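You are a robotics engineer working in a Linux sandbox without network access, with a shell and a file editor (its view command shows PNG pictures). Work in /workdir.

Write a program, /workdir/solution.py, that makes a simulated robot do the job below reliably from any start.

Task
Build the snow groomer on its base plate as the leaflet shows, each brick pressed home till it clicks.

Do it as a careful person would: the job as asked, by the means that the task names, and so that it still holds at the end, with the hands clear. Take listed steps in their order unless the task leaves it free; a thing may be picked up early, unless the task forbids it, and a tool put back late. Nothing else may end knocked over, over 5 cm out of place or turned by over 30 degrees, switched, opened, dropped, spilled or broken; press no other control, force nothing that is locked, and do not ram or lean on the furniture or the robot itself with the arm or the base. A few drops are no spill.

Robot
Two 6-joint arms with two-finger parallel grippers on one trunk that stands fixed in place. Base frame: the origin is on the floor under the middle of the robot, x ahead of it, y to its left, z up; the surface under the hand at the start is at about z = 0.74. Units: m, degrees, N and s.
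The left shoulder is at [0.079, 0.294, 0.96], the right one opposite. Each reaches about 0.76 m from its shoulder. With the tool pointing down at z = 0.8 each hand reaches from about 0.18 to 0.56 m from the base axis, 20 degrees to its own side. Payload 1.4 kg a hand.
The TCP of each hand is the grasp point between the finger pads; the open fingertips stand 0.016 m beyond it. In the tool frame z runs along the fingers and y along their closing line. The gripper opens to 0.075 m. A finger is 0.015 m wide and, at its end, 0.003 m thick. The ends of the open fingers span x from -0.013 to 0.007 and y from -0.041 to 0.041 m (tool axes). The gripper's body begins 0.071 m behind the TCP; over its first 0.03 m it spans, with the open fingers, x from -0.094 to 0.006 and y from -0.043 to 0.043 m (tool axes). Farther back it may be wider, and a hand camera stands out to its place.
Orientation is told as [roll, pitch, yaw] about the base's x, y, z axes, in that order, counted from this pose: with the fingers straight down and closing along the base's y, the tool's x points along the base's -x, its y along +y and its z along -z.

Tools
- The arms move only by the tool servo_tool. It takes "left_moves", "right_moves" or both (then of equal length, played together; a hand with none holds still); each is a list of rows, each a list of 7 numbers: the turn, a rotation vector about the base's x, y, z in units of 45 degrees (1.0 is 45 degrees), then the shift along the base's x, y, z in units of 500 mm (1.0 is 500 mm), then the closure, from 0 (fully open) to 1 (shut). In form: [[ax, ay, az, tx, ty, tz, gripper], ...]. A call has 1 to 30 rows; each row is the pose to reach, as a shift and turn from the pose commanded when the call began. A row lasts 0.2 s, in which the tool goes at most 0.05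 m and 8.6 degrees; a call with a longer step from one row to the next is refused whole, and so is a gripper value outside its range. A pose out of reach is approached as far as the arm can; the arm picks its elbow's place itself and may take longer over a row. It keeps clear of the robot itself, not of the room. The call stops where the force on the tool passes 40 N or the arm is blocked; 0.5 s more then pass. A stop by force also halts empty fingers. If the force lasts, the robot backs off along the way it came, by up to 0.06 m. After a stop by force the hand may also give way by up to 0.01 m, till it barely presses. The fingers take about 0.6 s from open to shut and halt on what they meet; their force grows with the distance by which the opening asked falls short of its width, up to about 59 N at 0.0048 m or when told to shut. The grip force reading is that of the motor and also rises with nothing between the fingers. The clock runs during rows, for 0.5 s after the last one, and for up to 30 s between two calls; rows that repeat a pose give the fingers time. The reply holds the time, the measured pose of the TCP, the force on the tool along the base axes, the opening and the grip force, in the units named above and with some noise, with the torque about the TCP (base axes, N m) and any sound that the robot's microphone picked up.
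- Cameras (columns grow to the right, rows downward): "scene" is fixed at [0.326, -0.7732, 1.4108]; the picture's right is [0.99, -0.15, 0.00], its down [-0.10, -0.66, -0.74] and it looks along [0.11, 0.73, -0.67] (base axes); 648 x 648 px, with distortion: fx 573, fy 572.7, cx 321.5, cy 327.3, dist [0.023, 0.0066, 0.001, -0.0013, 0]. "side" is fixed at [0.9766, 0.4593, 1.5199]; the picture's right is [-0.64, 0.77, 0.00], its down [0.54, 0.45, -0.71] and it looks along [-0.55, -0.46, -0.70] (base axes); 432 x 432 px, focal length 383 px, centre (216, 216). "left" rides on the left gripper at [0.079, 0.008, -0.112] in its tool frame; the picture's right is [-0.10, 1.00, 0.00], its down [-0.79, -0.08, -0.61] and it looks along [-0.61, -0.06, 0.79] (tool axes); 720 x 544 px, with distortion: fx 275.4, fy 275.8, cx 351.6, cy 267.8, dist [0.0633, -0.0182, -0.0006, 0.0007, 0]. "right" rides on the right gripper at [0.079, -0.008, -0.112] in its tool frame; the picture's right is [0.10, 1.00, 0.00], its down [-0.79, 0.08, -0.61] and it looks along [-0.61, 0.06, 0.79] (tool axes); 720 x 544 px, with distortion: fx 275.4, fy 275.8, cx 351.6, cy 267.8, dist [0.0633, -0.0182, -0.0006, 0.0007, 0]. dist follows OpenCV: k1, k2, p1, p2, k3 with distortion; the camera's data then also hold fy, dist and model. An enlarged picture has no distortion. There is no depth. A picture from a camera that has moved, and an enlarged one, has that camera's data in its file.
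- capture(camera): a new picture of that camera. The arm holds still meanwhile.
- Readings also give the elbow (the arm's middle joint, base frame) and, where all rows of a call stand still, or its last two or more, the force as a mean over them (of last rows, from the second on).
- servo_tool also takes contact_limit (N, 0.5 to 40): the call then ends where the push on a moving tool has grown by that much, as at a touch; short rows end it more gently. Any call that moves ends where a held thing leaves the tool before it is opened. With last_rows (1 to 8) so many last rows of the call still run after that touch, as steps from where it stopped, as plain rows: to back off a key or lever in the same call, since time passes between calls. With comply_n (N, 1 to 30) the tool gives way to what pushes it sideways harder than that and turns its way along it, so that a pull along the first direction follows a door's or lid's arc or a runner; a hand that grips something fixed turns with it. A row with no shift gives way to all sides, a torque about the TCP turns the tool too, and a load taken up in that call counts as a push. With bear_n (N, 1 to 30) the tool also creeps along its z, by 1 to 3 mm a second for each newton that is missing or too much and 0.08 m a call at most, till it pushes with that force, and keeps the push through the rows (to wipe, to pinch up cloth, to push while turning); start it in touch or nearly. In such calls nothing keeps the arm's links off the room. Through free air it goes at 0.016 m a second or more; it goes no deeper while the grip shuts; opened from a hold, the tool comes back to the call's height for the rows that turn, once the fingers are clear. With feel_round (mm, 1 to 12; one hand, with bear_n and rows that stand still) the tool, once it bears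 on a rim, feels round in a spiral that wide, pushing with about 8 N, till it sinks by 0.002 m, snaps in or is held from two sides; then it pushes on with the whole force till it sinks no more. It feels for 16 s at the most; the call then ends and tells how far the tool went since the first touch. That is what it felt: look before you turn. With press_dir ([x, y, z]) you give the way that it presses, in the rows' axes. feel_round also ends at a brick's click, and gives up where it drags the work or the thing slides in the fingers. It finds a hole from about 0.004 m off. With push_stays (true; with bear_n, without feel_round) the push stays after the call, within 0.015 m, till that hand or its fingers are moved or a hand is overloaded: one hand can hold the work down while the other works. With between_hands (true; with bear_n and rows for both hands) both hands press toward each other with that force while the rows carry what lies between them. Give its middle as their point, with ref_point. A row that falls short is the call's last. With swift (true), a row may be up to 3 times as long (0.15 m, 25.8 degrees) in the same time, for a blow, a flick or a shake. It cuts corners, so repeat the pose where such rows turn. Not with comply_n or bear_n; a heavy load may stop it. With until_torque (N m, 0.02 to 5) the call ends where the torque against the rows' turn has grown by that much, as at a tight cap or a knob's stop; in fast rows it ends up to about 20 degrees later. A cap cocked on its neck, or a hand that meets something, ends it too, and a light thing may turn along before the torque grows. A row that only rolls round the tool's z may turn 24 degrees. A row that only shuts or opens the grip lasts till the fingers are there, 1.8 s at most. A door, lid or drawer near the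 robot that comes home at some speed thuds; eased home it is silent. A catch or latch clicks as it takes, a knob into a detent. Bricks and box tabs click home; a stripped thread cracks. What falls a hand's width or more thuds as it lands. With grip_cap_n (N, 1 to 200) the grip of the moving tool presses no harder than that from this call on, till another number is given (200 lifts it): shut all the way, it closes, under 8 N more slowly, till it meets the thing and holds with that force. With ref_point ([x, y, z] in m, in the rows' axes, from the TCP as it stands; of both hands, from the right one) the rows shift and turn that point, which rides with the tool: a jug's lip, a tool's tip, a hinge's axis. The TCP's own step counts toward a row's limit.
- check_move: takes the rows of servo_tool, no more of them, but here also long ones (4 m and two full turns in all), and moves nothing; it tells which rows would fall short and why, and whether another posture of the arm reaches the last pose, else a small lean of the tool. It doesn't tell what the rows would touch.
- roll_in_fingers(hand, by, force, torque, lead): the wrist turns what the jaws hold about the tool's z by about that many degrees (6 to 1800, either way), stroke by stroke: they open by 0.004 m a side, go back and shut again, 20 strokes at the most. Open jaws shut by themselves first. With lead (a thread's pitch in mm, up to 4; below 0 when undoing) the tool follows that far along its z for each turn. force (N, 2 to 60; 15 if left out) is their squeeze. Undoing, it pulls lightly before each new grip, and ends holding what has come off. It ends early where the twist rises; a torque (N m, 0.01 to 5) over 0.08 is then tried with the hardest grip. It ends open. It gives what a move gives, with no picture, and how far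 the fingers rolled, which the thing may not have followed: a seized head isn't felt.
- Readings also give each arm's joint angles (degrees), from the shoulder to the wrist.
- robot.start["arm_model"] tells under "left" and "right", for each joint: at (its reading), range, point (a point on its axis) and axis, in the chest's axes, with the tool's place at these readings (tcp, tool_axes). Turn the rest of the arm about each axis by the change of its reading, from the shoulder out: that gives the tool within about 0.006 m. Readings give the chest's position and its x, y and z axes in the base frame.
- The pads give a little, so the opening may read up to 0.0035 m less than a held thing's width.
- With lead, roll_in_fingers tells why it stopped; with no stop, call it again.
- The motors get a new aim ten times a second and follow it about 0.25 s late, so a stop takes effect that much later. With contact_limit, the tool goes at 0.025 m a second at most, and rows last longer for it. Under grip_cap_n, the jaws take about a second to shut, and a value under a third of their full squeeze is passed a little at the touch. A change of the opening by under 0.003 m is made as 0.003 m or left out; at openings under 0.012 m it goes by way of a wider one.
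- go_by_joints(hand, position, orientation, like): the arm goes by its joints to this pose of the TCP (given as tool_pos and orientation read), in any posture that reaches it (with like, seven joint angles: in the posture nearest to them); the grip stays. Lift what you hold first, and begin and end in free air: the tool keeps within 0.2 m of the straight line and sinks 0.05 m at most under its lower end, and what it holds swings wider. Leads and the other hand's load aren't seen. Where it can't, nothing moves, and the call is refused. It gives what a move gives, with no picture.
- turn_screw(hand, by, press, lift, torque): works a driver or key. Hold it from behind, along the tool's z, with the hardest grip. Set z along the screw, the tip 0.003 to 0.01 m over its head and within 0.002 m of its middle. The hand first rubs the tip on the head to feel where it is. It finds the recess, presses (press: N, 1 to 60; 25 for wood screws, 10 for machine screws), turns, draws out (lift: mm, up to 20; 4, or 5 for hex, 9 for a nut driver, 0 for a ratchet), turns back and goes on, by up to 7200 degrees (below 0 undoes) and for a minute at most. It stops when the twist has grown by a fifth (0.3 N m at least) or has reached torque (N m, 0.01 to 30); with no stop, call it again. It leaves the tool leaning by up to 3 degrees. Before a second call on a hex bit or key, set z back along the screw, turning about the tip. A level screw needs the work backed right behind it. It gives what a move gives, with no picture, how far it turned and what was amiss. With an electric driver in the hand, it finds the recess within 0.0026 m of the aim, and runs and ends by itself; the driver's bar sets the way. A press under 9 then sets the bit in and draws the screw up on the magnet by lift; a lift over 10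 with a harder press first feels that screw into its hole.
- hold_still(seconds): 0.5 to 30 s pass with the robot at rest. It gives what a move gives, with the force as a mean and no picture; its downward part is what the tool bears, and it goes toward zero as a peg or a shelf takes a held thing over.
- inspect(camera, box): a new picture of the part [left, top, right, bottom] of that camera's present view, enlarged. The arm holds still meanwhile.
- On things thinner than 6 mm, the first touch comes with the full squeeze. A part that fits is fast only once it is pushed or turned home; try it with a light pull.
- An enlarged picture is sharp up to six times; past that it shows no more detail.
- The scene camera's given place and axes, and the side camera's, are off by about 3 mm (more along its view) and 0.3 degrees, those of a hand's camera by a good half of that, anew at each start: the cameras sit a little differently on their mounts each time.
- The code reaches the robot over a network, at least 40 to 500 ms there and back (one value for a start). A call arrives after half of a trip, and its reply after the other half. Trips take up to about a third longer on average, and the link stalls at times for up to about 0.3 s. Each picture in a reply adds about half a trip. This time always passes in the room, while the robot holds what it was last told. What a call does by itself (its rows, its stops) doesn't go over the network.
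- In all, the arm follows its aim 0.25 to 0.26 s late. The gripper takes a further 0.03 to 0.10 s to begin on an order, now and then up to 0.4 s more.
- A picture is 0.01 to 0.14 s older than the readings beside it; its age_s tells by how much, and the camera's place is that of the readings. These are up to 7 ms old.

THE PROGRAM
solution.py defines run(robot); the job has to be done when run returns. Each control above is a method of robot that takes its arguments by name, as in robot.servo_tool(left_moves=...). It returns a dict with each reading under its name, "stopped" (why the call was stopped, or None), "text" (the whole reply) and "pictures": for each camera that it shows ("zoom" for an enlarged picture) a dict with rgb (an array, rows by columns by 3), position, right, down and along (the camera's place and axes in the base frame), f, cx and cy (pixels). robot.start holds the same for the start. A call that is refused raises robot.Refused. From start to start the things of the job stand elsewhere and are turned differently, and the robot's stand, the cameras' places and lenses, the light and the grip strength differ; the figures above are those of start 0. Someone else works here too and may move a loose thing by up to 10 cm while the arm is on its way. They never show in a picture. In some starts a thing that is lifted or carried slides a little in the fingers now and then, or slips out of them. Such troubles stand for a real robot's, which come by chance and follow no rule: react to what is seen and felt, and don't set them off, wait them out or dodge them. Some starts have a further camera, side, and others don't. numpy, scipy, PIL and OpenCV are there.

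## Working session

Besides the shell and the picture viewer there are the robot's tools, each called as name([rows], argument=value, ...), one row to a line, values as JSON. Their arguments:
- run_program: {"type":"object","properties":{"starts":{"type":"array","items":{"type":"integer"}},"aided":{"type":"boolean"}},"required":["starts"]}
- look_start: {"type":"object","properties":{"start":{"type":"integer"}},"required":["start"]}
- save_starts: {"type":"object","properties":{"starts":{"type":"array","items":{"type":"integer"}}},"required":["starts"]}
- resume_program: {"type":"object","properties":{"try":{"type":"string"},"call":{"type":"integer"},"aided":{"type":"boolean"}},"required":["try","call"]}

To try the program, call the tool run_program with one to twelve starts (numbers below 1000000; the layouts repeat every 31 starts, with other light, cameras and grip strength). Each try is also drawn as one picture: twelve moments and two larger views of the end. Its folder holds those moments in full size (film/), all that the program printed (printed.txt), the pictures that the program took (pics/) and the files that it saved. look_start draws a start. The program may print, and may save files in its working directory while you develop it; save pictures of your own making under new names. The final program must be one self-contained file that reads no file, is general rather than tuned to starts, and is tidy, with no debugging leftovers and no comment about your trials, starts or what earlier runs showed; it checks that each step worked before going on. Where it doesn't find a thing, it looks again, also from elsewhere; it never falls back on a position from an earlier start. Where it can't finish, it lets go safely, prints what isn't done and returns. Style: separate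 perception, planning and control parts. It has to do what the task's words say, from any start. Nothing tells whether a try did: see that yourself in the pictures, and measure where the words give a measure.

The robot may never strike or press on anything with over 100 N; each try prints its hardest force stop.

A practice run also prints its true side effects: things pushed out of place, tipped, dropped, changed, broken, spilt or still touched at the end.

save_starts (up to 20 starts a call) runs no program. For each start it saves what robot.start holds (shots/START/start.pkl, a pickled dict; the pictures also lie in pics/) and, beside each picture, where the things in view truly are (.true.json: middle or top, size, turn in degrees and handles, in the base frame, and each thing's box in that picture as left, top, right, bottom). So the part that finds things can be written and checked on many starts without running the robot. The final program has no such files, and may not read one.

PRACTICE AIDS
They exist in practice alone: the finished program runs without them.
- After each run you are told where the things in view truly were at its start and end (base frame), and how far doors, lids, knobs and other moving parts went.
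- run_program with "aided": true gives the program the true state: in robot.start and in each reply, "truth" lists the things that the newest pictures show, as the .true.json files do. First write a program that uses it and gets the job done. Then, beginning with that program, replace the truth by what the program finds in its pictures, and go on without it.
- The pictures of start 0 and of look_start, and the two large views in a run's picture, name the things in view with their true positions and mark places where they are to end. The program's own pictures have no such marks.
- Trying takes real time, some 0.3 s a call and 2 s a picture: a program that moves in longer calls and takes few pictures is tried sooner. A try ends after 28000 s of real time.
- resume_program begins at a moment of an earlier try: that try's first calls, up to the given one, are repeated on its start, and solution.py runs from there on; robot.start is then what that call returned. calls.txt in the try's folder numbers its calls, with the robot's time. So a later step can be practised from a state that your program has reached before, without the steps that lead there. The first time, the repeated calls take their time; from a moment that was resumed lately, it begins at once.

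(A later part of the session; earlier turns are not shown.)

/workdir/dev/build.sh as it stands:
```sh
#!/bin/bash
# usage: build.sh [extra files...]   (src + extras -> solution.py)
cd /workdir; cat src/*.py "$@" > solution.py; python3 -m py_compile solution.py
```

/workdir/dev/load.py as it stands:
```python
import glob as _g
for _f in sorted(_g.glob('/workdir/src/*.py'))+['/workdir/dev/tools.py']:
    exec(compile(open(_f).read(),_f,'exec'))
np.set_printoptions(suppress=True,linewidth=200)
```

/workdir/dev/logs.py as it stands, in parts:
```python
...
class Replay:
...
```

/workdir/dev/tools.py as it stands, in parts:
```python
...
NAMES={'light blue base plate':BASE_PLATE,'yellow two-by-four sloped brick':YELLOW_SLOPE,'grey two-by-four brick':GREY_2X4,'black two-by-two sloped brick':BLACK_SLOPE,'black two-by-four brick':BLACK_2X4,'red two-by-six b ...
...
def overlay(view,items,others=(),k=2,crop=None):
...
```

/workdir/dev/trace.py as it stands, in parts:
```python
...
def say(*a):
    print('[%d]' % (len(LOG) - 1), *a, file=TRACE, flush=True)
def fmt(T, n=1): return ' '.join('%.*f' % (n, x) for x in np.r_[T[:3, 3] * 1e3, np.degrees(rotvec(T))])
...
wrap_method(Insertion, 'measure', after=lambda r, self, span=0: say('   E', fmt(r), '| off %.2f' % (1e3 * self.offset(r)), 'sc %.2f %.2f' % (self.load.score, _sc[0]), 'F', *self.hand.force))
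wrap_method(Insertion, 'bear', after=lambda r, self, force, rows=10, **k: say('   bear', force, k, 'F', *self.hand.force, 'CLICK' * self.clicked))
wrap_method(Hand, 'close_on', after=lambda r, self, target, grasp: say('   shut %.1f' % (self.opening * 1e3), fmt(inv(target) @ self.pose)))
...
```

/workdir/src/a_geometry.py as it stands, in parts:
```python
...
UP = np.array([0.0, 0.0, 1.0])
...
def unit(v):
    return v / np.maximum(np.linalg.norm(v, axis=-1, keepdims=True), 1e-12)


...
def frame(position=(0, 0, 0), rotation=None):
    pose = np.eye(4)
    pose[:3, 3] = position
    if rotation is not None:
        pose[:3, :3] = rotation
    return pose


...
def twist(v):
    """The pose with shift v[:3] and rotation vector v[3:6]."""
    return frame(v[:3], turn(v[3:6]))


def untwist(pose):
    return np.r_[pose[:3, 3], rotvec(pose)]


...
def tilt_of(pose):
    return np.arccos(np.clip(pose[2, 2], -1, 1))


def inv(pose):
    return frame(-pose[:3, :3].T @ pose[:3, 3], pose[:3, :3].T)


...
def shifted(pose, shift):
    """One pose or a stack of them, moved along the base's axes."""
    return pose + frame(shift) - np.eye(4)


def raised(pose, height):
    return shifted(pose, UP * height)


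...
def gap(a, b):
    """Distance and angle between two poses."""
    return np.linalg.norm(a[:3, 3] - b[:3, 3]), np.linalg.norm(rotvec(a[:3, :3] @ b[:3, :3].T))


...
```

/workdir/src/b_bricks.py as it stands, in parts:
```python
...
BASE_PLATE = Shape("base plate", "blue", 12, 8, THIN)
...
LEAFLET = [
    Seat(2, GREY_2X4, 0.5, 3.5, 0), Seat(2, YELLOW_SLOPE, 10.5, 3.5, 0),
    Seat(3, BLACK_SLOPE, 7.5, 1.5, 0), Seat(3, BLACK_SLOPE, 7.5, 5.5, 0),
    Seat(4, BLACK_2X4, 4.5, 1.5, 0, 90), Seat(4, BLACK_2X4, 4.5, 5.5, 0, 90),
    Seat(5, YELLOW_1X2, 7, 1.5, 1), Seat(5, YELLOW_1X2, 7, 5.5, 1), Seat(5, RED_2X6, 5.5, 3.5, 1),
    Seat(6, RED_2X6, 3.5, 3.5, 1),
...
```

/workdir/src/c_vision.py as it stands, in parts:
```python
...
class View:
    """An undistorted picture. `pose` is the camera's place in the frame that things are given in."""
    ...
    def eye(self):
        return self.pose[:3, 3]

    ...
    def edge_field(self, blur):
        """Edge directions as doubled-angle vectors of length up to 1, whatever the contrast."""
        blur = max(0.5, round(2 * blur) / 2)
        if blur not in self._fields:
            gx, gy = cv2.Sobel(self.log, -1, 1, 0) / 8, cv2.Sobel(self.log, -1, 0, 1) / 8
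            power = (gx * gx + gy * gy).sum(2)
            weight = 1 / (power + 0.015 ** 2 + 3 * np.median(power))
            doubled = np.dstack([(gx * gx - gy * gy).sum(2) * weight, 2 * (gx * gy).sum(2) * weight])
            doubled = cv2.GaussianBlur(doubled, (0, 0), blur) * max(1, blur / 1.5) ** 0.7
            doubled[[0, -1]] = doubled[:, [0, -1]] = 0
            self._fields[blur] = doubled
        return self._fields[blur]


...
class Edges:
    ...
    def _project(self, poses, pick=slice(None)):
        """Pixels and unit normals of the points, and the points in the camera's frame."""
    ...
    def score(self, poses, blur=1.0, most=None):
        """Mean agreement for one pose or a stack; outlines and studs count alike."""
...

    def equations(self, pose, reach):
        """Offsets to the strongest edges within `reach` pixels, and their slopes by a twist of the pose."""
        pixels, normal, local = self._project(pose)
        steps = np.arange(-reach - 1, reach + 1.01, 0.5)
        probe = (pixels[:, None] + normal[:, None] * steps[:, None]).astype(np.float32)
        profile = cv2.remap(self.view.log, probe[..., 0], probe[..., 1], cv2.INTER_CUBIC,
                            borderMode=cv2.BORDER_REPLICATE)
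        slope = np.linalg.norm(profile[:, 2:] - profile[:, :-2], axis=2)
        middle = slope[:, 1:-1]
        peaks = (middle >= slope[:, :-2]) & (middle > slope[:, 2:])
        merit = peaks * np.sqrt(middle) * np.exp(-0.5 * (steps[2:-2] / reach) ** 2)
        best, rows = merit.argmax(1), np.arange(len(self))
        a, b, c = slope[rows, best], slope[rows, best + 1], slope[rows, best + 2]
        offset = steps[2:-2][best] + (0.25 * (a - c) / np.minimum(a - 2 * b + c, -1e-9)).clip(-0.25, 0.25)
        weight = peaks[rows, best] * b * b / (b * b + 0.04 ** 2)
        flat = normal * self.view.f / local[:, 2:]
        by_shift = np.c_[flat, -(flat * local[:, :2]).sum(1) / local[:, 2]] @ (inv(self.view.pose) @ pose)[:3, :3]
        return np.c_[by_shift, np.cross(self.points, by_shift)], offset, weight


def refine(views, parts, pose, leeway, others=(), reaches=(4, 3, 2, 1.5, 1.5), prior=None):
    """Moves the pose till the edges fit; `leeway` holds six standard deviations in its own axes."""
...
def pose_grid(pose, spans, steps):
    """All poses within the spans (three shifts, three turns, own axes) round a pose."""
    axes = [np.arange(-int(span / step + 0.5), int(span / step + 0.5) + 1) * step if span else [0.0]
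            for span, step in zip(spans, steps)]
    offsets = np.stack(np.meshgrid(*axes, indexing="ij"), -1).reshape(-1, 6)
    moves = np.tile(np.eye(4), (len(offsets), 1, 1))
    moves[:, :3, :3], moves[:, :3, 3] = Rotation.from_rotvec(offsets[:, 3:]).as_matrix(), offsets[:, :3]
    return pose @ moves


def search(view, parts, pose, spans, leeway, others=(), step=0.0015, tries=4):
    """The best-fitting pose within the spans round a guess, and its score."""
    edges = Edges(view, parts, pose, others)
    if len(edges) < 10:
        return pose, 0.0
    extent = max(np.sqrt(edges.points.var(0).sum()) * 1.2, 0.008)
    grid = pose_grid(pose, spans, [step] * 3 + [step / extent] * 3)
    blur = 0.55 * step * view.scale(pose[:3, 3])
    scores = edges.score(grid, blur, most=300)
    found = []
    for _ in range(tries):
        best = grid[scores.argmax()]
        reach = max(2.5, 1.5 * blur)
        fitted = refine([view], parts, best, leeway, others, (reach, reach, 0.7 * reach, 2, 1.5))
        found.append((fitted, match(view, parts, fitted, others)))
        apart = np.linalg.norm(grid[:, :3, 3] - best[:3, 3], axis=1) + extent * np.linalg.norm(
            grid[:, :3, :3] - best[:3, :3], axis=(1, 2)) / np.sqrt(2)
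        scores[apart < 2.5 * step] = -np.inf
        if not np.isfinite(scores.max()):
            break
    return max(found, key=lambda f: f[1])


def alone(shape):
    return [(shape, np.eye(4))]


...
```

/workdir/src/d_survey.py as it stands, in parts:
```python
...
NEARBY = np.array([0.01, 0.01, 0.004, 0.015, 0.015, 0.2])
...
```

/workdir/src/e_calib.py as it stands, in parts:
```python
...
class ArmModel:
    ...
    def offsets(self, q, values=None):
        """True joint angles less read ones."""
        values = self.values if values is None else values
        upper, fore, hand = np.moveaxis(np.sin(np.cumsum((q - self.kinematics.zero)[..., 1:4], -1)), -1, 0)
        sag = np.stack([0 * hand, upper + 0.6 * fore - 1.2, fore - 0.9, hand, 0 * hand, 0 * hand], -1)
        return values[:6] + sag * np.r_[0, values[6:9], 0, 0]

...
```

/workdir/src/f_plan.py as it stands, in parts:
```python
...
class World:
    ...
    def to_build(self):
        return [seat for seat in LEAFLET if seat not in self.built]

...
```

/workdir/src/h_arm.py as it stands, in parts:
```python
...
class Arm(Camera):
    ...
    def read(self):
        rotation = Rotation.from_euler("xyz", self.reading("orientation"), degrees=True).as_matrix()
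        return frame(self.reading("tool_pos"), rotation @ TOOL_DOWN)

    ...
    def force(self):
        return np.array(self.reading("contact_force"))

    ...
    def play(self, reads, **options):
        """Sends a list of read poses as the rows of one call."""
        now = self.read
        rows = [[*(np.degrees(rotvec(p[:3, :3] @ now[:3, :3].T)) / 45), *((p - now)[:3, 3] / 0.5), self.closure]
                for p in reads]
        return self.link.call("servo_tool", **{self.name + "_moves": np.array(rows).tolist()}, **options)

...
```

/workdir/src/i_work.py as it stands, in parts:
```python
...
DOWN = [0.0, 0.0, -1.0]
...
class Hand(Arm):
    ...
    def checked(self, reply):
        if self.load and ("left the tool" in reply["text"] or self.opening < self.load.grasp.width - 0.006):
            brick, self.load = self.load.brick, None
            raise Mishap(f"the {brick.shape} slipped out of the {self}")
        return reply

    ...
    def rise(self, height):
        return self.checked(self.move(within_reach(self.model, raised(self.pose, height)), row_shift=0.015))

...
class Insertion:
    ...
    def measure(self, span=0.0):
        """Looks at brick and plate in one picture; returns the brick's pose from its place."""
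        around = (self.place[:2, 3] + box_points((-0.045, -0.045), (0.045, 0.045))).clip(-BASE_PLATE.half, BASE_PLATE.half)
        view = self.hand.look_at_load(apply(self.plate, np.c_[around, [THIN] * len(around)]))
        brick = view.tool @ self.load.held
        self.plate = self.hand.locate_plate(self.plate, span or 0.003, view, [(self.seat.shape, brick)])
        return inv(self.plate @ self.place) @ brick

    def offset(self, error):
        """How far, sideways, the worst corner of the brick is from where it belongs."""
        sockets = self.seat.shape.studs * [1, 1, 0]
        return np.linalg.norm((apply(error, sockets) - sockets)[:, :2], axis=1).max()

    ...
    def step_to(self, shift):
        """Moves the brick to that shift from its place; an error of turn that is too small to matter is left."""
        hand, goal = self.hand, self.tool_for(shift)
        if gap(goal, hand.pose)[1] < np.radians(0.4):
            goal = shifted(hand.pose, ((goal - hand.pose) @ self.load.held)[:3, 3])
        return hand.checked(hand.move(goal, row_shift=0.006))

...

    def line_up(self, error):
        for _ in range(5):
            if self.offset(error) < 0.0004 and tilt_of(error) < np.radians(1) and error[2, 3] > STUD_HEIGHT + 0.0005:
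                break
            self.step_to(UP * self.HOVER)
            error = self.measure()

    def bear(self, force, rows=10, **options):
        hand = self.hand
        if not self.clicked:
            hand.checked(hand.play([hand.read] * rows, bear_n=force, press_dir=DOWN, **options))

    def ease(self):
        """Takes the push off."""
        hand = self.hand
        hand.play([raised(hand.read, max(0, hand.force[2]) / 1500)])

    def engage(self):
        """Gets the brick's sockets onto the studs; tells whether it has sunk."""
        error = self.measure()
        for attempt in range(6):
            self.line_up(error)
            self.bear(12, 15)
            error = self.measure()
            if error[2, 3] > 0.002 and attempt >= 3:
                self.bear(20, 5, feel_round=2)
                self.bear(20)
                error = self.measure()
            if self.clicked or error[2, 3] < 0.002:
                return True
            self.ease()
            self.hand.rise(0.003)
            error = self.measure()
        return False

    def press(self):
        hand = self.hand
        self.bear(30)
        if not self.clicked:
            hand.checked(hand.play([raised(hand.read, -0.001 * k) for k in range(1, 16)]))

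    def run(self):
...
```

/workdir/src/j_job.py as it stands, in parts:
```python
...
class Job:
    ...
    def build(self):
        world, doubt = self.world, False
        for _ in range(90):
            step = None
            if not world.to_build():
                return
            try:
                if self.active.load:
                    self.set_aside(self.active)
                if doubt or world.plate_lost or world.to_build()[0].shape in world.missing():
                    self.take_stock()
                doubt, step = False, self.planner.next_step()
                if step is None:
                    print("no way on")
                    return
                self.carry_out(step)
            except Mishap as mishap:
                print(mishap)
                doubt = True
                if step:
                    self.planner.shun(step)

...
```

run_program(starts=[34,51,53], aided=true)

```text
start 34: the program ran to its end; ended at 183 s after 166 calls; force stops 0; side effects: none; picture: runs/015_start34/film.png
truly, at the start (base frame, m): light blue base plate middle [0.432, -0.115, 0.745], turned 111.0 degrees; yellow two-by-four sloped brick middle [0.612, -0.445, 0.752], turned -164.0 degrees; grey two-by-four brick middle [0.34, 0.2, 0.752], turned -97.0 degrees; black two-by-two sloped brick middle [0.42, -0.413, 0.752], turned 24.0 degrees; black two-by-two sloped brick middle [0.378, -0.336, 0.752], turned 153.0 degrees; black two-by-four brick middle [0.581, -0.1, 0.752], turned -30.0 degrees; black two-by-four brick middle [0.57, 0.118, 0.752], turned 30.0 degrees; red two-by-six brick middle [0.623, 0.234, 0.752], turned -84.0 degrees; yellow one-by-two brick middle [0.39, 0.064, 0.752], turned -9.0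 degrees; yellow one-by-two brick middle [0.353, 0.129, 0.752], turned 162.0 degrees; red two-by-six brick middle [0.63, -0.328, 0.752], turned -32.0 degrees; white two-by-four brick middle [0.328, 0.306, 0.752], turned -121.0 degrees; red two-by-four sloped brick middle [0.386, -0.495, 0.752], turned 133.0 degrees; red two-by-four building plate middle [0.497, -0.573, 0.745], turned -70.0 degrees; orange round brick middle [0.397, 0.265, 0.752], turned 77.0 degrees; grey round brick middle [0.292, -0.086, 0.752], turned 132.0 degrees
truly, at the end (base frame, m): light blue base plate middle [0.432, -0.115, 0.745], turned 111.0 degrees; yellow two-by-four sloped brick middle [0.612, -0.445, 0.752], turned -164.0 degrees; grey two-by-four brick middle [0.34, 0.2, 0.752], turned -97.0 degrees; black two-by-two sloped brick middle [0.42, -0.413, 0.752], turned 24.0 degrees; black two-by-two sloped brick middle [0.378, -0.336, 0.752], turned 153.0 degrees; black two-by-four brick middle [0.581, -0.1, 0.752], turned -30.0 degrees; black two-by-four brick middle [0.57, 0.118, 0.752], turned 30.0 degrees; red two-by-six brick middle [0.623, 0.234, 0.752], turned -84.0 degrees; yellow one-by-two brick middle [0.39, 0.064, 0.752], turned -9.0 degrees; yellow one-by-two brick middle [0.353, 0.129, 0.752], turned 162.0 degrees; red two-by-six brick middle [0.63, -0.328, 0.752], turned -32.0 degrees; white two-by-four brick middle [0.328, 0.306, 0.752], turned -121.0 degrees; red two-by-four sloped brick middle [0.386, -0.495, 0.752], turned 133.0 degrees; red two-by-four building plate middle [0.497, -0.573, 0.745], turned -70.0 degrees; orange round brick middle [0.397, 0.265, 0.752], turned 77.0 degrees; grey round brick middle [0.292, -0.086, 0.752], turned 132.0 degrees
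left sc 0.74 [ 53.  65.  42.  72.  90. -60.] dq [ 0.  -0.2 -1.9  2.1  0.   0. ] dither [ 0.1 -0.2 13. ]
   direct rms true/read/deg [1.1, 1.28, 1.95, 0.59, 1.16, 1.24, 0.33, 0.29, 0.06]
   hold rms true/read/deg [0.9, 1.05, 1.7, 0.61, 1.0, 1.16, 0.27, 0.22, 0.01]
   peck3 rms true/read/deg [0.86, 0.69, 2.03, 0.42, 0.43, 1.52, 0.17, 0.11, 0.02]
   peck6 rms true/read/deg [0.91, 0.41, 1.84, 0.65, 0.39, 1.31, 0.16, 0.13, 0.01]
   dith6 rms true/read/deg [1.06, 1.43, 1.73, 0.68, 0.78, 1.73, 0.29, 0.35, 0.21]
right sc 0.85 [26. 49. 73. 58. 90. -0.] dq [ 0.  -0.7 -1.   1.8  0.   0. ] dither [-0.  0. 10.]
   direct rms true/read/deg [0.67, 0.7, 0.37, 0.54, 0.29, 0.57, 0.04, 0.07, 0.03]
   hold rms true/read/deg [0.65, 0.67, 0.57, 0.6, 0.41, 0.41, 0.06, 0.13, 0.04]
   peck3 rms true/read/deg [0.34, 0.42, 0.33, 0.39, 0.29, 0.53, 0.01, 0.03, 0.01]
   peck6 rms true/read/deg [0.57, 0.65, 0.33, 0.38, 0.33, 0.26, 0.03, 0.06, 0.01]
   dith6 rms true/read/deg [0.64, 0.44, 0.55, 0.6, 0.29, 0.53, 0.21, 0.15, 0.08]

start 51: the program ran to its end; ended at 177 s after 166 calls; force stops 0; side effects: none; picture: runs/015_start51/film.png
truly, at the start (base frame, m): light blue base plate middle [0.477, -0.017, 0.745], turned 90.0 degrees; yellow two-by-four sloped brick middle [0.364, -0.018, 0.752], turned -153.0 degrees; grey two-by-four brick middle [0.493, 0.164, 0.752], turned 88.0 degrees; black two-by-two sloped brick middle [0.543, -0.165, 0.752], turned -91.0 degrees; black two-by-two sloped brick middle [0.61, -0.338, 0.752], turned 178.0 degrees; black two-by-four brick middle [0.44, -0.241, 0.752], turned -176.0 degrees; black two-by-four brick middle [0.594, -0.023, 0.752], turned 31.0 degrees; red two-by-six brick middle [0.602, 0.282, 0.752], turned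 23.0 degrees; yellow one-by-two brick middle [0.311, 0.395, 0.752], turned 149.0 degrees; yellow one-by-two brick middle [0.617, 0.13, 0.752], turned 46.0 degrees; red two-by-six brick middle [0.416, -0.418, 0.752], turned -142.0 degrees; white two-by-four brick middle [0.387, 0.176, 0.752], turned -3.0 degrees; red two-by-four sloped brick middle [0.338, -0.307, 0.752], turned -57.0 degrees; red two-by-four building plate middle [0.384, -0.17, 0.745], turned -30.0 degrees; orange round brick middle [0.411, 0.245, 0.752], turned -75.0 degrees; grey round brick middle [0.384, 0.327, 0.752], turned -109.0 degrees
truly, at the end (base frame, m): light blue base plate middle [0.477, -0.017, 0.745], turned 90.0 degrees; yellow two-by-four sloped brick middle [0.364, -0.018, 0.752], turned -153.0 degrees; grey two-by-four brick middle [0.493, 0.164, 0.752], turned 88.0 degrees; black two-by-two sloped brick middle [0.543, -0.165, 0.752], turned -91.0 degrees; black two-by-two sloped brick middle [0.61, -0.338, 0.752], turned 178.0 degrees; black two-by-four brick middle [0.44, -0.241, 0.752], turned -176.0 degrees; black two-by-four brick middle [0.594, -0.023, 0.752], turned 31.0 degrees; red two-by-six brick middle [0.602, 0.282, 0.752], turned 23.0 degrees; yellow one-by-two brick middle [0.311, 0.395, 0.752], turned 149.0 degrees; yellow one-by-two brick middle [0.617, 0.13, 0.752], turned 46.0 degrees; red two-by-six brick middle [0.416, -0.418, 0.752], turned -142.0 degrees; white two-by-four brick middle [0.387, 0.176, 0.752], turned -3.0 degrees; red two-by-four sloped brick middle [0.338, -0.307, 0.752], turned -57.0 degrees; red two-by-four building plate middle [0.384, -0.17, 0.745], turned -30.0 degrees; orange round brick middle [0.411, 0.245, 0.752], turned -75.0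 degrees; grey round brick middle [0.384, 0.327, 0.752], turned -109.0 degrees
left sc 0.85 [ 42.  65.  43.  72.  90. -60.] dq [ 0.  -0.2 -1.8  2.1  0.  -0. ] dither [ 0.1 -0.2 12.9]
   direct rms true/read/deg [0.57, 0.62, 1.45, 0.34, 0.43, 1.13, 0.18, 0.19, 0.02]
   hold rms true/read/deg [1.07, 0.61, 1.17, 0.79, 0.45, 0.87, 0.14, 0.15, 0.03]
   peck3 rms true/read/deg [0.92, 0.58, 0.95, 0.64, 0.34, 0.8, 0.1, 0.11, 0.01]
   peck6 rms true/read/deg [0.95, 0.57, 1.54, 0.7, 0.54, 1.32, 0.09, 0.1, 0.01]
   dith6 rms true/read/deg [0.65, 0.78, 0.77, 0.72, 0.68, 0.6, 0.16, 0.19, 0.13]
right sc 0.78 [34. 58. 55. 66. 90. -0.] dq [ 0.  -0.5 -1.3  1.8  0.   0. ] dither [-0.1  0.2 10. ]
   direct rms true/read/deg [0.5, 0.76, 0.8, 0.28, 0.51, 0.42, 0.1, 0.14, 0.01]
   hold rms true/read/deg [0.66, 1.19, 0.7, 0.55, 1.06, 0.6, 0.11, 0.14, 0.1]
   peck3 rms true/read/deg [0.5, 0.81, 1.29, 0.57, 0.58, 1.03, 0.09, 0.13, 0.0]
   peck6 rms true/read/deg [0.85, 0.69, 0.69, 0.7, 0.37, 0.65, 0.05, 0.05, 0.01]
   dith6 rms true/read/deg [0.46, 0.35, 0.7, 0.29, 0.55, 0.43, 0.06, 0.17, 0.09]

start 53: the program ran to its end; ended at 188 s after 166 calls; force stops 0; side effects: none; picture: runs/015_start53/film.png
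truly, at the start (base frame, m): light blue base plate middle [0.477, -0.065, 0.745], turned -91.0 degrees; yellow two-by-four sloped brick middle [0.586, -0.362, 0.752], turned 5.0 degrees; grey two-by-four brick middle [0.611, 0.254, 0.752], turned 21.0 degrees; black two-by-two sloped brick middle [0.37, -0.334, 0.752], turned 152.0 degrees; black two-by-two sloped brick middle [0.599, -0.139, 0.752], turned -85.0 degrees; black two-by-four brick middle [0.338, -0.104, 0.752], turned -96.0 degrees; black two-by-four brick middle [0.36, 0.12, 0.752], turned 60.0 degrees; red two-by-six brick middle [0.437, 0.366, 0.752], turned 132.0 degrees; yellow one-by-two brick middle [0.433, 0.183, 0.752], turned 154.0 degrees; yellow one-by-two brick middle [0.473, 0.102, 0.752], turned -124.0 degrees; red two-by-six brick middle [0.419, -0.257, 0.752], turned -165.0 degrees; white two-by-four brick middle [0.332, 0.026, 0.752], turned 141.0 degrees; red two-by-four sloped brick middle [0.503, -0.261, 0.752], turned 177.0 degrees; red two-by-four building plate middle [0.322, -0.182, 0.745], turned 159.0 degrees; orange round brick middle [0.381, 0.463, 0.752], turned 61.0 degrees; grey round brick middle [0.305, 0.199, 0.752], turned -131.0 degrees
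truly, at the end (base frame, m): light blue base plate middle [0.477, -0.065, 0.745], turned -91.0 degrees; yellow two-by-four sloped brick middle [0.586, -0.362, 0.752], turned 5.0 degrees; grey two-by-four brick middle [0.611, 0.254, 0.752], turned 21.0 degrees; black two-by-two sloped brick middle [0.37, -0.334, 0.752], turned 152.0 degrees; black two-by-two sloped brick middle [0.599, -0.139, 0.752], turned -85.0 degrees; black two-by-four brick middle [0.338, -0.104, 0.752], turned -96.0 degrees; black two-by-four brick middle [0.36, 0.12, 0.752], turned 60.0 degrees; red two-by-six brick middle [0.437, 0.366, 0.752], turned 132.0 degrees; yellow one-by-two brick middle [0.433, 0.183, 0.752], turned 154.0 degrees; yellow one-by-two brick middle [0.473, 0.102, 0.752], turned -124.0 degrees; red two-by-six brick middle [0.419, -0.257, 0.752], turned -165.0 degrees; white two-by-four brick middle [0.332, 0.026, 0.752], turned 141.0 degrees; red two-by-four sloped brick middle [0.503, -0.261, 0.752], turned 177.0 degrees; red two-by-four building plate middle [0.322, -0.182, 0.745], turned 159.0 degrees; orange round brick middle [0.381, 0.463, 0.752], turned 61.0 degrees; grey round brick middle [0.305, 0.199, 0.752], turned -131.0 degrees
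left sc 0.68 [ 46.  65.  42.  72.  90. -60.] dq [ 0.  -0.2 -1.9  2.1  0.   0. ] dither [ 0.1 -0.2 13. ]
   direct rms true/read/deg [1.15, 1.42, 1.98, 0.91, 1.28, 1.37, 0.31, 0.33, 0.05]
   hold rms true/read/deg [0.97, 1.07, 1.96, 0.66, 0.86, 1.61, 0.26, 0.27, 0.03]
   peck3 rms true/read/deg [1.23, 0.28, 1.54, 0.43, 0.74, 1.27, 0.12, 0.12, 0.02]
   peck6 rms true/read/deg [0.92, 0.99, 1.12, 0.85, 0.94, 1.04, 0.1, 0.1, 0.01]
   dith6 rms true/read/deg [0.64, 0.61, 1.91, 0.65, 0.54, 1.66, 0.16, 0.15, 0.06]
right sc 0.69 [30. 58. 56. 65. 90.  0.] dq [ 0.  -0.5 -1.3  1.8  0.   0. ] dither [-0.1  0.2 10. ]
   direct rms true/read/deg [0.75, 0.61, 0.91, 0.47, 0.6, 0.76, 0.09, 0.15, 0.01]
   hold rms true/read/deg [0.46, 0.51, 0.49, 0.4, 0.34, 0.59, 0.04, 0.06, 0.01]
   peck3 rms true/read/deg [0.62, 0.39, 1.03, 0.64, 0.56, 0.9, 0.06, 0.11, 0.01]
   peck6 rms true/read/deg [0.69, 0.61, 0.79, 0.64, 0.44, 0.69, 0.04, 0.07, 0.01]
   dith6 rms true/read/deg [0.41, 0.38, 0.64, 0.28, 0.7, 0.46, 0.11, 0.16, 0.11]
```

```bash
cd /workdir
cat > /tmp/r.py <<'E'
exec(open('/workdir/dev/load.py').read());exec(open('/workdir/dev/logs.py').read())
R=Replay('014',119);A={}
old=fit_model
def fit_model(view,parts,pose,others=(),span=.006):
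    r=old(view,parts,pose,others,span);A[R.i]=(view,parts,pose,others,span,r);return r
try: run(R)
except R.End: pass
keep={i:A[i] for i in A if i>70}
for a in keep.values(): a[0]._fields={}
pickle.dump({i:(a[0].__dict__,a[2],[(s.name,p) for s,p in a[3]],a[5]) for i,a in keep.items()},open('/tmp/A.pkl','wb'))
print({i:round(a[5][1],2) for i,a in keep.items()})
ims=[overlay(A[i][0],[(A[i][1],A[i][5][0])],A[i][3],k=1) for i in(81,83,92,119)]
cv2.imwrite('/workdir/view/a.png',np.vstack([np.hstack(ims[:2]),np.hstack(ims[2:])]))
E
python3 /tmp/r.py
```

```text
the base plate isn't where it was
{73: 0.86, 75: 0.85, 77: 0.82, 79: 0.84, 81: 0.85, 83: 0.57, 85: 0.84, 87: 0.85, 89: 0.85, 92: 0.62, 94: 0.62, 96: 0.84, 98: 0.85, 100: 0.84, 102: 0.83, 104: 0.84, 107: 0.84, 109: 0.85, 111: 0.84, 113: 0.56, 115: 0.68, 117: 0.57, 119: 0.26}
```

View /workdir/view/a.png

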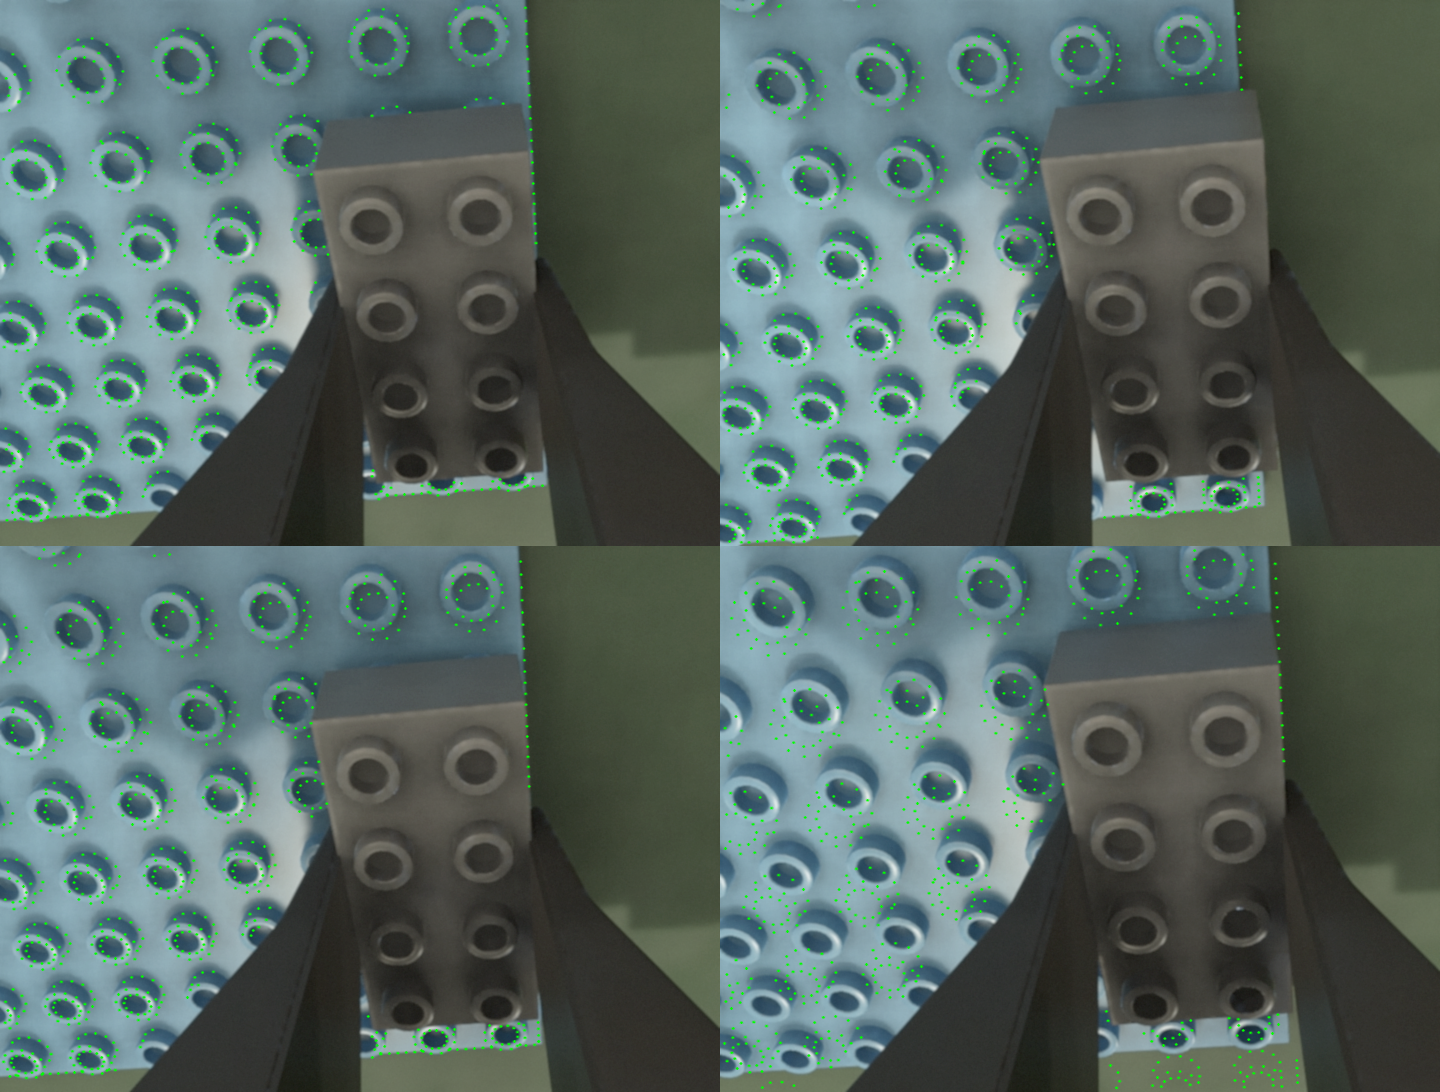

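```bash
cd /workdir; python3 - <<'E'
p='src/c_vision.py';s=open(p).read()
s=s.replace('''        blur = max(0.5, round(2 * blur) / 2)
        if blur not in self._fields:
            gx, gy = cv2.Sobel(self.log, -1, 1, 0) / 8, cv2.Sobel(self.log, -1, 0, 1) / 8
            power = (gx * gx + gy * gy).sum(2)
            weight = 1 / (power + 0.015 ** 2 + 3 * np.median(power))
            doubled = np.dstack([(gx * gx - gy * gy).sum(2) * weight, 2 * (gx * gy).sum(2) * weight])
            doubled = cv2.GaussianBlur(doubled, (0, 0), blur) * max(1, blur / 1.5) ** 0.7
''','''        blur = 2 ** (round(2 * np.log2(max(blur, 0.5))) / 2)
        if not self._fields:
            gx, gy = cv2.Sobel(self.log, -1, 1, 0) / 8, cv2.Sobel(self.log, -1, 0, 1) / 8
            power = (gx * gx + gy * gy).sum(2)
            weight = 1 / (power + 0.015 ** 2 + 3 * np.median(power))
            self._fields[0] = np.dstack([(gx * gx - gy * gy).sum(2) * weight, 2 * (gx * gy).sum(2) * weight])
        if blur not in self._fields:
            doubled = cv2.GaussianBlur(self._fields[0], (0, 0), blur) * max(1, blur / 1.5) ** 0.7
''')
s=s.replace('''        pixels, normal, local = self._project(pose)
        steps = np.arange''','''        pixels, normal, _ = self._project(pose)
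        steps = np.arange''')
s=s.replace('''        flat = normal * self.view.f / local[:, 2:]
        by_shift = np.c_[flat, -(flat * local[:, :2]).sum(1) / local[:, 2]] @ (inv(self.view.pose) @ pose)[:3, :3]
        return np.c_[by_shift, np.cross(self.points, by_shift)], offset, weight
''','''        return self.slopes(pose), offset, weight

    def climb(self, pose, leeway, size):
        """Moves the pose uphill on the blurred score, which reaches about `size` pixels, past the nearest edges."""
        slopes, random = self.slopes(pose), np.random.default_rng(0)
        spread = np.linalg.cholesky(np.linalg.inv(slopes.T @ slopes / len(self) / size ** 2 + np.diag(1 / np.square(leeway))))
        moved = np.zeros(6)
        for share in (1, 1, 1, 0.7, 0.7, 0.5, 0.5, 0.35):
            steps = random.normal(size=(50, 6)) @ spread.T * share * 0.45
            tries = moved + np.r_[steps, -steps]
            merit = self.score(pose @ twists(tries), 0.7 * size * share, most=400) - 0.004 * ((tries / leeway) ** 2).sum(1)
            moved = tries[np.argsort(-merit)[:10]].mean(0)
        return pose @ twist(moved)
''')
s=s.replace('''    def equations(self, pose, reach):
        """Offsets to the strongest edges within `reach` pixels, and their slopes by a twist of the pose."""
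''','''    def slopes(self, pose):
        """How far each edge moves across itself in the picture by a twist of the pose."""
        _, normal, local = self._project(pose)
        flat = normal * self.view.f / local[:, 2:]
        by_shift = np.c_[flat, -(flat * local[:, :2]).sum(1) / local[:, 2]] @ (inv(self.view.pose) @ pose)[:3, :3]
        return np.c_[by_shift, np.cross(self.points, by_shift)]

    def equations(self, pose, reach):
        """The slopes, the offsets to the strongest edges within `reach` pixels, and their weights."""
''')
s=s.replace('''    offsets = np.stack(np.meshgrid(*axes, indexing="ij"), -1).reshape(-1, 6)
    moves = np.tile(np.eye(4), (len(offsets), 1, 1))
    moves[:, :3, :3], moves[:, :3, 3] = Rotation.from_rotvec(offsets[:, 3:]).as_matrix(), offsets[:, :3]
    return pose @ moves
''','''    return pose @ twists(np.stack(np.meshgrid(*axes, indexing="ij"), -1).reshape(-1, 6))
''')
s=s.replace('''        reach = max(2.5, 1.5 * blur)
        fitted = refine([view], parts, best, leeway, others, (reach, reach, 0.7 * reach, 2, 1.5))
''','''        start = edges.climb(best, leeway, max(2.0, 2 * blur))
        fitted = refine([view], parts, start, leeway, others, (max(2.5, blur), 2.5, 2, 1.5, 1.5), best)
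''')
open(p,'w').write(s)
p='src/a_geometry.py';s=open(p).read()
s=s.replace('''def untwist(pose):''','''def twists(rows):
    poses = np.tile(np.eye(4), (len(rows), 1, 1))
    poses[:, :3, :3], poses[:, :3, 3] = Rotation.from_rotvec(rows[:, 3:]).as_matrix(), rows[:, :3]
    return poses


def untwist(pose):''')
open(p,'w').write(s)
E
cat > /tmp/t.py <<'E'
exec(open('/workdir/dev/load.py').read())
import time
A=pickle.load(open('/tmp/A.pkl','rb'));S={s.name:s for s in NAMES.values()};rng=np.random.default_rng(0)
def V(d): v=View.__new__(View);v.__dict__.update(d);v._fields={};return v
for i in(83,92,94,113,115,117,119):
    d,pose,oth,r=A[i];t=time.time();P,sc=fit_model(V(d),alone(BASE_PLATE),pose,[(S[n],p) for n,p in oth],.003);print(i,round(sc,2),fmt(inv(pose)@P),'%.2f'%(time.time()-t))
for amp in(.002,.004,.006):
  res=[];rb=[]
  for i in(73,77,81,104):
    d,pose,oth,r=A[i];v=V(d);oth=[(S[n],p) for n,p in oth]
    for k in range(6):
        e=twist(rng.uniform(-1,1,6)*np.r_[[amp]*3,[amp*5]*3])
        P,sc=fit_model(v,alone(BASE_PLATE),r[0]@e,oth,.004);res.append(round(sc,2))
        P,sc=search(v,alone(oth[0][0]),oth[0][1]@e,[.004,.004,0,0,0,.06],NEARBY,tries=2);rb.append((round(sc,2),round(gap(P,oth[0][1])[0]*1e3,1)))
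  print(amp,sorted(res)[:8],sorted(rb)[:5],max(x[1] for x in rb))
E
python3 /tmp/t.py | sed 's/np.float64//g'
```

```text
83 0.85 [0.79, 0.52, 1.24, 0.15, -0.17, 0.05] 0.24
92 0.85 [0.69, -0.21, 2.04, 0.1, -0.15, -0.06] 0.22
94 0.84 [0.36, -2.42, 2.38, -0.29, 0.64, 0.48] 0.21
113 0.84 [0.78, 0.36, 5.13, 0.05, -0.11, -0.02] 0.21
115 0.84 [-2.05, -0.02, 3.13, 0.04, 0.75, 0.11] 0.21
117 0.84 [0.38, 0.61, 3.6, -0.08, 0.5, 0.07] 0.21
119 0.61 [-0.95, -4.15, -10.98, -2.94, 1.11, 0.3] 0.20
0.002 [0.82, 0.82, 0.82, 0.82, 0.82, 0.83, 0.84, 0.84] [(0.72, (0.0)), (0.72, (0.0)), (0.72, (0.0)), (0.72, (0.0)), (0.72, (0.0))] 0.1
0.004 [0.82, 0.82, 0.82, 0.82, 0.82, 0.82, 0.84, 0.84] [(0.72, (0.0)), (0.72, (0.0)), (0.72, (0.0)), (0.72, (0.0)), (0.72, (0.0))] 0.1
0.006 [0.82, 0.82, 0.82, 0.82, 0.82, 0.82, 0.84, 0.84] [(0.36, (15.4)), (0.71, (0.1)), (0.72, (0.0)), (0.72, (0.0)), (0.72, (0.0))] 15.4
```

```bash
cd /workdir; python3 - <<'E'
p='src/i_work.py';s=open(p).read()
i=s.index("    def line_up(self, error):");j=s.index("    def press(self):")
s=s[:i]+'''    def line_up(self, error):
        """Brings the brick as well over its studs as the arm can place it in free air."""
        for _ in range(3):
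            if (self.offset(error) < 0.0009 and self.offset(frame(rotation=error[:3, :3])) < 0.0003
                    and tilt_of(error) < np.radians(1)):
                break
            self.step_to(UP * self.HOVER)
            error = self.measure()

    def bear(self, force, rows=10, slide=np.zeros(3), **options):
        hand = self.hand
        if not self.clicked:
            reads = [shifted(hand.read, slide * (k + 1) / rows) for k in range(rows)]
            hand.checked(hand.play(reads, bear_n=force, press_dir=DOWN, **options))

    def ease(self):
        """Takes the push off."""
        hand = self.hand
        hand.play([raised(hand.read, max(0, hand.force[2]) / 1500)])

    def on_studs(self, error):
        return self.clicked or error[2, 3] < 0.0034 and self.offset(error) < 0.0006

    def engage(self):
        """Gets the brick's sockets onto the studs; tells whether they hold."""
        error = self.measure()
        for attempt in range(6):
            self.line_up(error)
            self.bear(10, 12)
            error = self.measure()
            if not self.on_studs(error):
                if (attempt + LEAFLET.index(self.seat)) % 2:
                    self.bear(20, 5, feel_round=3)
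                else:
                    miss = (self.plate @ self.place)[:3, :2] @ error[:2, 3]
                    self.bear(10, 15, -miss - 0.003 * unit(miss))
                error = self.measure()
            if self.on_studs(error):
                return True
            self.ease()
            self.hand.rise(0.005)
            error = self.measure()
            if self.on_studs(error):
                return True
        return False

'''+s[j:]
s=s.replace('''        self.bear(30)
        if not self.clicked:
            hand.checked(hand.play([raised(hand.read, -0.001 * k) for k in range(1, 16)]))
''','''        self.bear(30, 15)
        if not self.clicked:
            self.measure()
            hand.checked(hand.play([raised(hand.read, -0.001 * k) for k in range(1, 16)]))
            self.measure()
''')
open(p,'w').write(s)
p='src/j_job.py';s=open(p).read()
s=s.replace('''        world, doubt = self.world, False
        for _ in range(90):
            step = None
            if not world.to_build():
                return
''','''        world, doubt, mishaps = self.world, False, 0
        for _ in range(90):
            step = None
            if not world.to_build() or mishaps > 5:
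                return
''').replace('''                doubt = True
''','''                doubt, mishaps = True, mishaps + 1
''')
open(p,'w').write(s)
p='dev/trace.py';s=open(p).read()
s=s.replace("lambda r, self, force, rows=10, **k: say('   bear', force, k,","lambda r, self, force, rows=10, slide=None, **k: say('   bear', force, k or '', '' if slide is None else 'wipe',")
open(p,'w').write(s)
E
dev/build.sh dev/trace.py
```

```text
(no output)
```

run_program(starts=[34,53])

```text
start 34: the program ran to its end; ended at 246 s after 141 calls; force stops 2, the hardest at 42 N; side effects: groomer is still touched; groomer is still touched; picture: runs/016_start34/film.png
truly, at the start (base frame, m): light blue base plate middle [0.432, -0.115, 0.745], turned 111.0 degrees; yellow two-by-four sloped brick middle [0.612, -0.445, 0.752], turned -164.0 degrees; grey two-by-four brick middle [0.34, 0.2, 0.752], turned -97.0 degrees; black two-by-two sloped brick middle [0.42, -0.413, 0.752], turned 24.0 degrees; black two-by-two sloped brick middle [0.378, -0.336, 0.752], turned 153.0 degrees; black two-by-four brick middle [0.581, -0.1, 0.752], turned -30.0 degrees; black two-by-four brick middle [0.57, 0.118, 0.752], turned 30.0 degrees; red two-by-six brick middle [0.623, 0.234, 0.752], turned -84.0 degrees; yellow one-by-two brick middle [0.39, 0.064, 0.752], turned -9.0 degrees; yellow one-by-two brick middle [0.353, 0.129, 0.752], turned 162.0 degrees; red two-by-six brick middle [0.63, -0.328, 0.752], turned -32.0 degrees; white two-by-four brick middle [0.328, 0.306, 0.752], turned -121.0 degrees; red two-by-four sloped brick middle [0.386, -0.495, 0.752], turned 133.0 degrees; red two-by-four building plate middle [0.497, -0.573, 0.745],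 turned -70.0 degrees; orange round brick middle [0.397, 0.265, 0.752], turned 77.0 degrees; grey round brick middle [0.292, -0.086, 0.752], turned 132.0 degrees
truly, at the end (base frame, m): light blue base plate middle [0.202, -0.373, 0.965], turned 153.0 degrees; yellow two-by-four sloped brick middle [0.27, -0.407, 0.993], turned -27.0 degrees; grey two-by-four brick middle [0.13, -0.337, 0.965], turned -116.0 degrees; black two-by-two sloped brick middle [0.42, -0.413, 0.752], turned 24.0 degrees; black two-by-two sloped brick middle [0.376, -0.362, 0.752], turned 111.0 degrees; black two-by-four brick middle [0.581, -0.1, 0.752], turned -30.0 degrees; black two-by-four brick middle [0.57, 0.118, 0.752], turned 30.0 degrees; red two-by-six brick middle [0.623, 0.234, 0.752], turned -84.0 degrees; yellow one-by-two brick middle [0.39, 0.064, 0.752], turned -9.0 degrees; yellow one-by-two brick middle [0.353, 0.129, 0.752], turned 162.0 degrees; red two-by-six brick middle [0.63, -0.328, 0.752], turned -32.0 degrees; white two-by-four brick middle [0.328, 0.306, 0.752], turned -121.0 degrees; red two-by-four sloped brick middle [0.386, -0.495, 0.752], turned 133.0 degrees; red two-by-four building plate middle [0.497, -0.573, 0.745], turned -70.0 degrees; orange round brick middle [0.397, 0.265, 0.752], turned 77.0 degrees; grey round brick middle [0.292, -0.086, 0.752], turned 132.0 degrees
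the grey 2x4 brick didn't click
something is in the way of the yellow 2x4 slope
the base plate isn't where it was
something is in the way of the yellow 2x4 slope
something is in the way of the yellow 2x4 slope
something is in the way of the yellow 2x4 slope
something is in the way of the yellow 2x4 slope
not done: step 2, the yellow 2x4 slope
not done: step 3, the black 2x2 slope
not done: step 3, the black 2x2 slope
not done: step 4, the black 2x4 brick
not done: step 4, the black 2x4 brick
not done: step 5, the yellow 1x2 brick
not done: step 5, the yellow 1x2 brick
not done: step 5, the red 2x6 brick
not done: step 6, the red 2x6 brick
not done: step 7, the white 2x4 brick
not done: step 8, the red 2x4 plate
not done: step 8, the red 2x4 slope
not done: step 9, the grey round brick
not done: step 9, the orange round brick

start 53: the program ran to its end; ended at 1014 s after 588 calls; force stops 2, the hardest at 41 N; side effects: none; picture: runs/016_start53/film.png
truly, at the start (base frame, m): light blue base plate middle [0.477, -0.065, 0.745], turned -91.0 degrees; yellow two-by-four sloped brick middle [0.586, -0.362, 0.752], turned 5.0 degrees; grey two-by-four brick middle [0.611, 0.254, 0.752], turned 21.0 degrees; black two-by-two sloped brick middle [0.37, -0.334, 0.752], turned 152.0 degrees; black two-by-two sloped brick middle [0.599, -0.139, 0.752], turned -85.0 degrees; black two-by-four brick middle [0.338, -0.104, 0.752], turned -96.0 degrees; black two-by-four brick middle [0.36, 0.12, 0.752], turned 60.0 degrees; red two-by-six brick middle [0.437, 0.366, 0.752], turned 132.0 degrees; yellow one-by-two brick middle [0.433, 0.183, 0.752], turned 154.0 degrees; yellow one-by-two brick middle [0.473, 0.102, 0.752], turned -124.0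 degrees; red two-by-six brick middle [0.419, -0.257, 0.752], turned -165.0 degrees; white two-by-four brick middle [0.332, 0.026, 0.752], turned 141.0 degrees; red two-by-four sloped brick middle [0.503, -0.261, 0.752], turned 177.0 degrees; red two-by-four building plate middle [0.322, -0.182, 0.745], turned 159.0 degrees; orange round brick middle [0.381, 0.463, 0.752], turned 61.0 degrees; grey round brick middle [0.305, 0.199, 0.752], turned -131.0 degrees
truly, at the end (base frame, m): light blue base plate middle [0.484, -0.072, 0.745], turned -91.0 degrees; yellow two-by-four sloped brick middle [0.482, -0.152, 0.758], turned -91.0 degrees; grey two-by-four brick middle [0.486, 0.008, 0.758], turned -1.0 degrees; black two-by-two sloped brick middle [0.451, -0.104, 0.758], turned -91.0 degrees; black two-by-two sloped brick middle [0.515, -0.105, 0.758], turned -91.0 degrees; black two-by-four brick middle [0.452, -0.056, 0.758], turned -91.0 degrees; black two-by-four brick middle [0.516, -0.057, 0.758], turned 89.0 degrees; red two-by-six brick middle [0.372, 0.117, 0.752], turned 93.0 degrees; yellow one-by-two brick middle [0.515, -0.097, 0.777], turned 179.0 degrees; yellow one-by-two brick middle [0.451, -0.095, 0.777], turned -1.0 degrees; red two-by-six brick middle [0.484, -0.072, 0.777], turned 179.0 degrees; white two-by-four brick middle [0.332, 0.026, 0.752], turned 141.0 degrees; red two-by-four sloped brick middle [0.503, -0.261, 0.752], turned 177.0 degrees; red two-by-four building plate middle [0.322, -0.182, 0.745], turned 159.0 degrees; orange round brick middle [0.381, 0.463, 0.752], turned 61.0 degrees; grey round brick middle [0.305, 0.199, 0.752], turned -131.0 degrees
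the right hand didn't come down on the face that it aimed at
the black 2x2 slope doesn't go onto its studs
the black 2x4 brick didn't click
the right hand shut at 0 mm instead of 25 mm
the right hand didn't come down on the face that it aimed at
the right hand didn't come down on the face that it aimed at
the right hand didn't come down on the face that it aimed at
not done: step 6, the red 2x6 brick
not done: step 7, the white 2x4 brick
not done: step 8, the red 2x4 plate
not done: step 8, the red 2x4 slope
not done: step 9, the grey round brick
not done: step 9, the orange round brick
```

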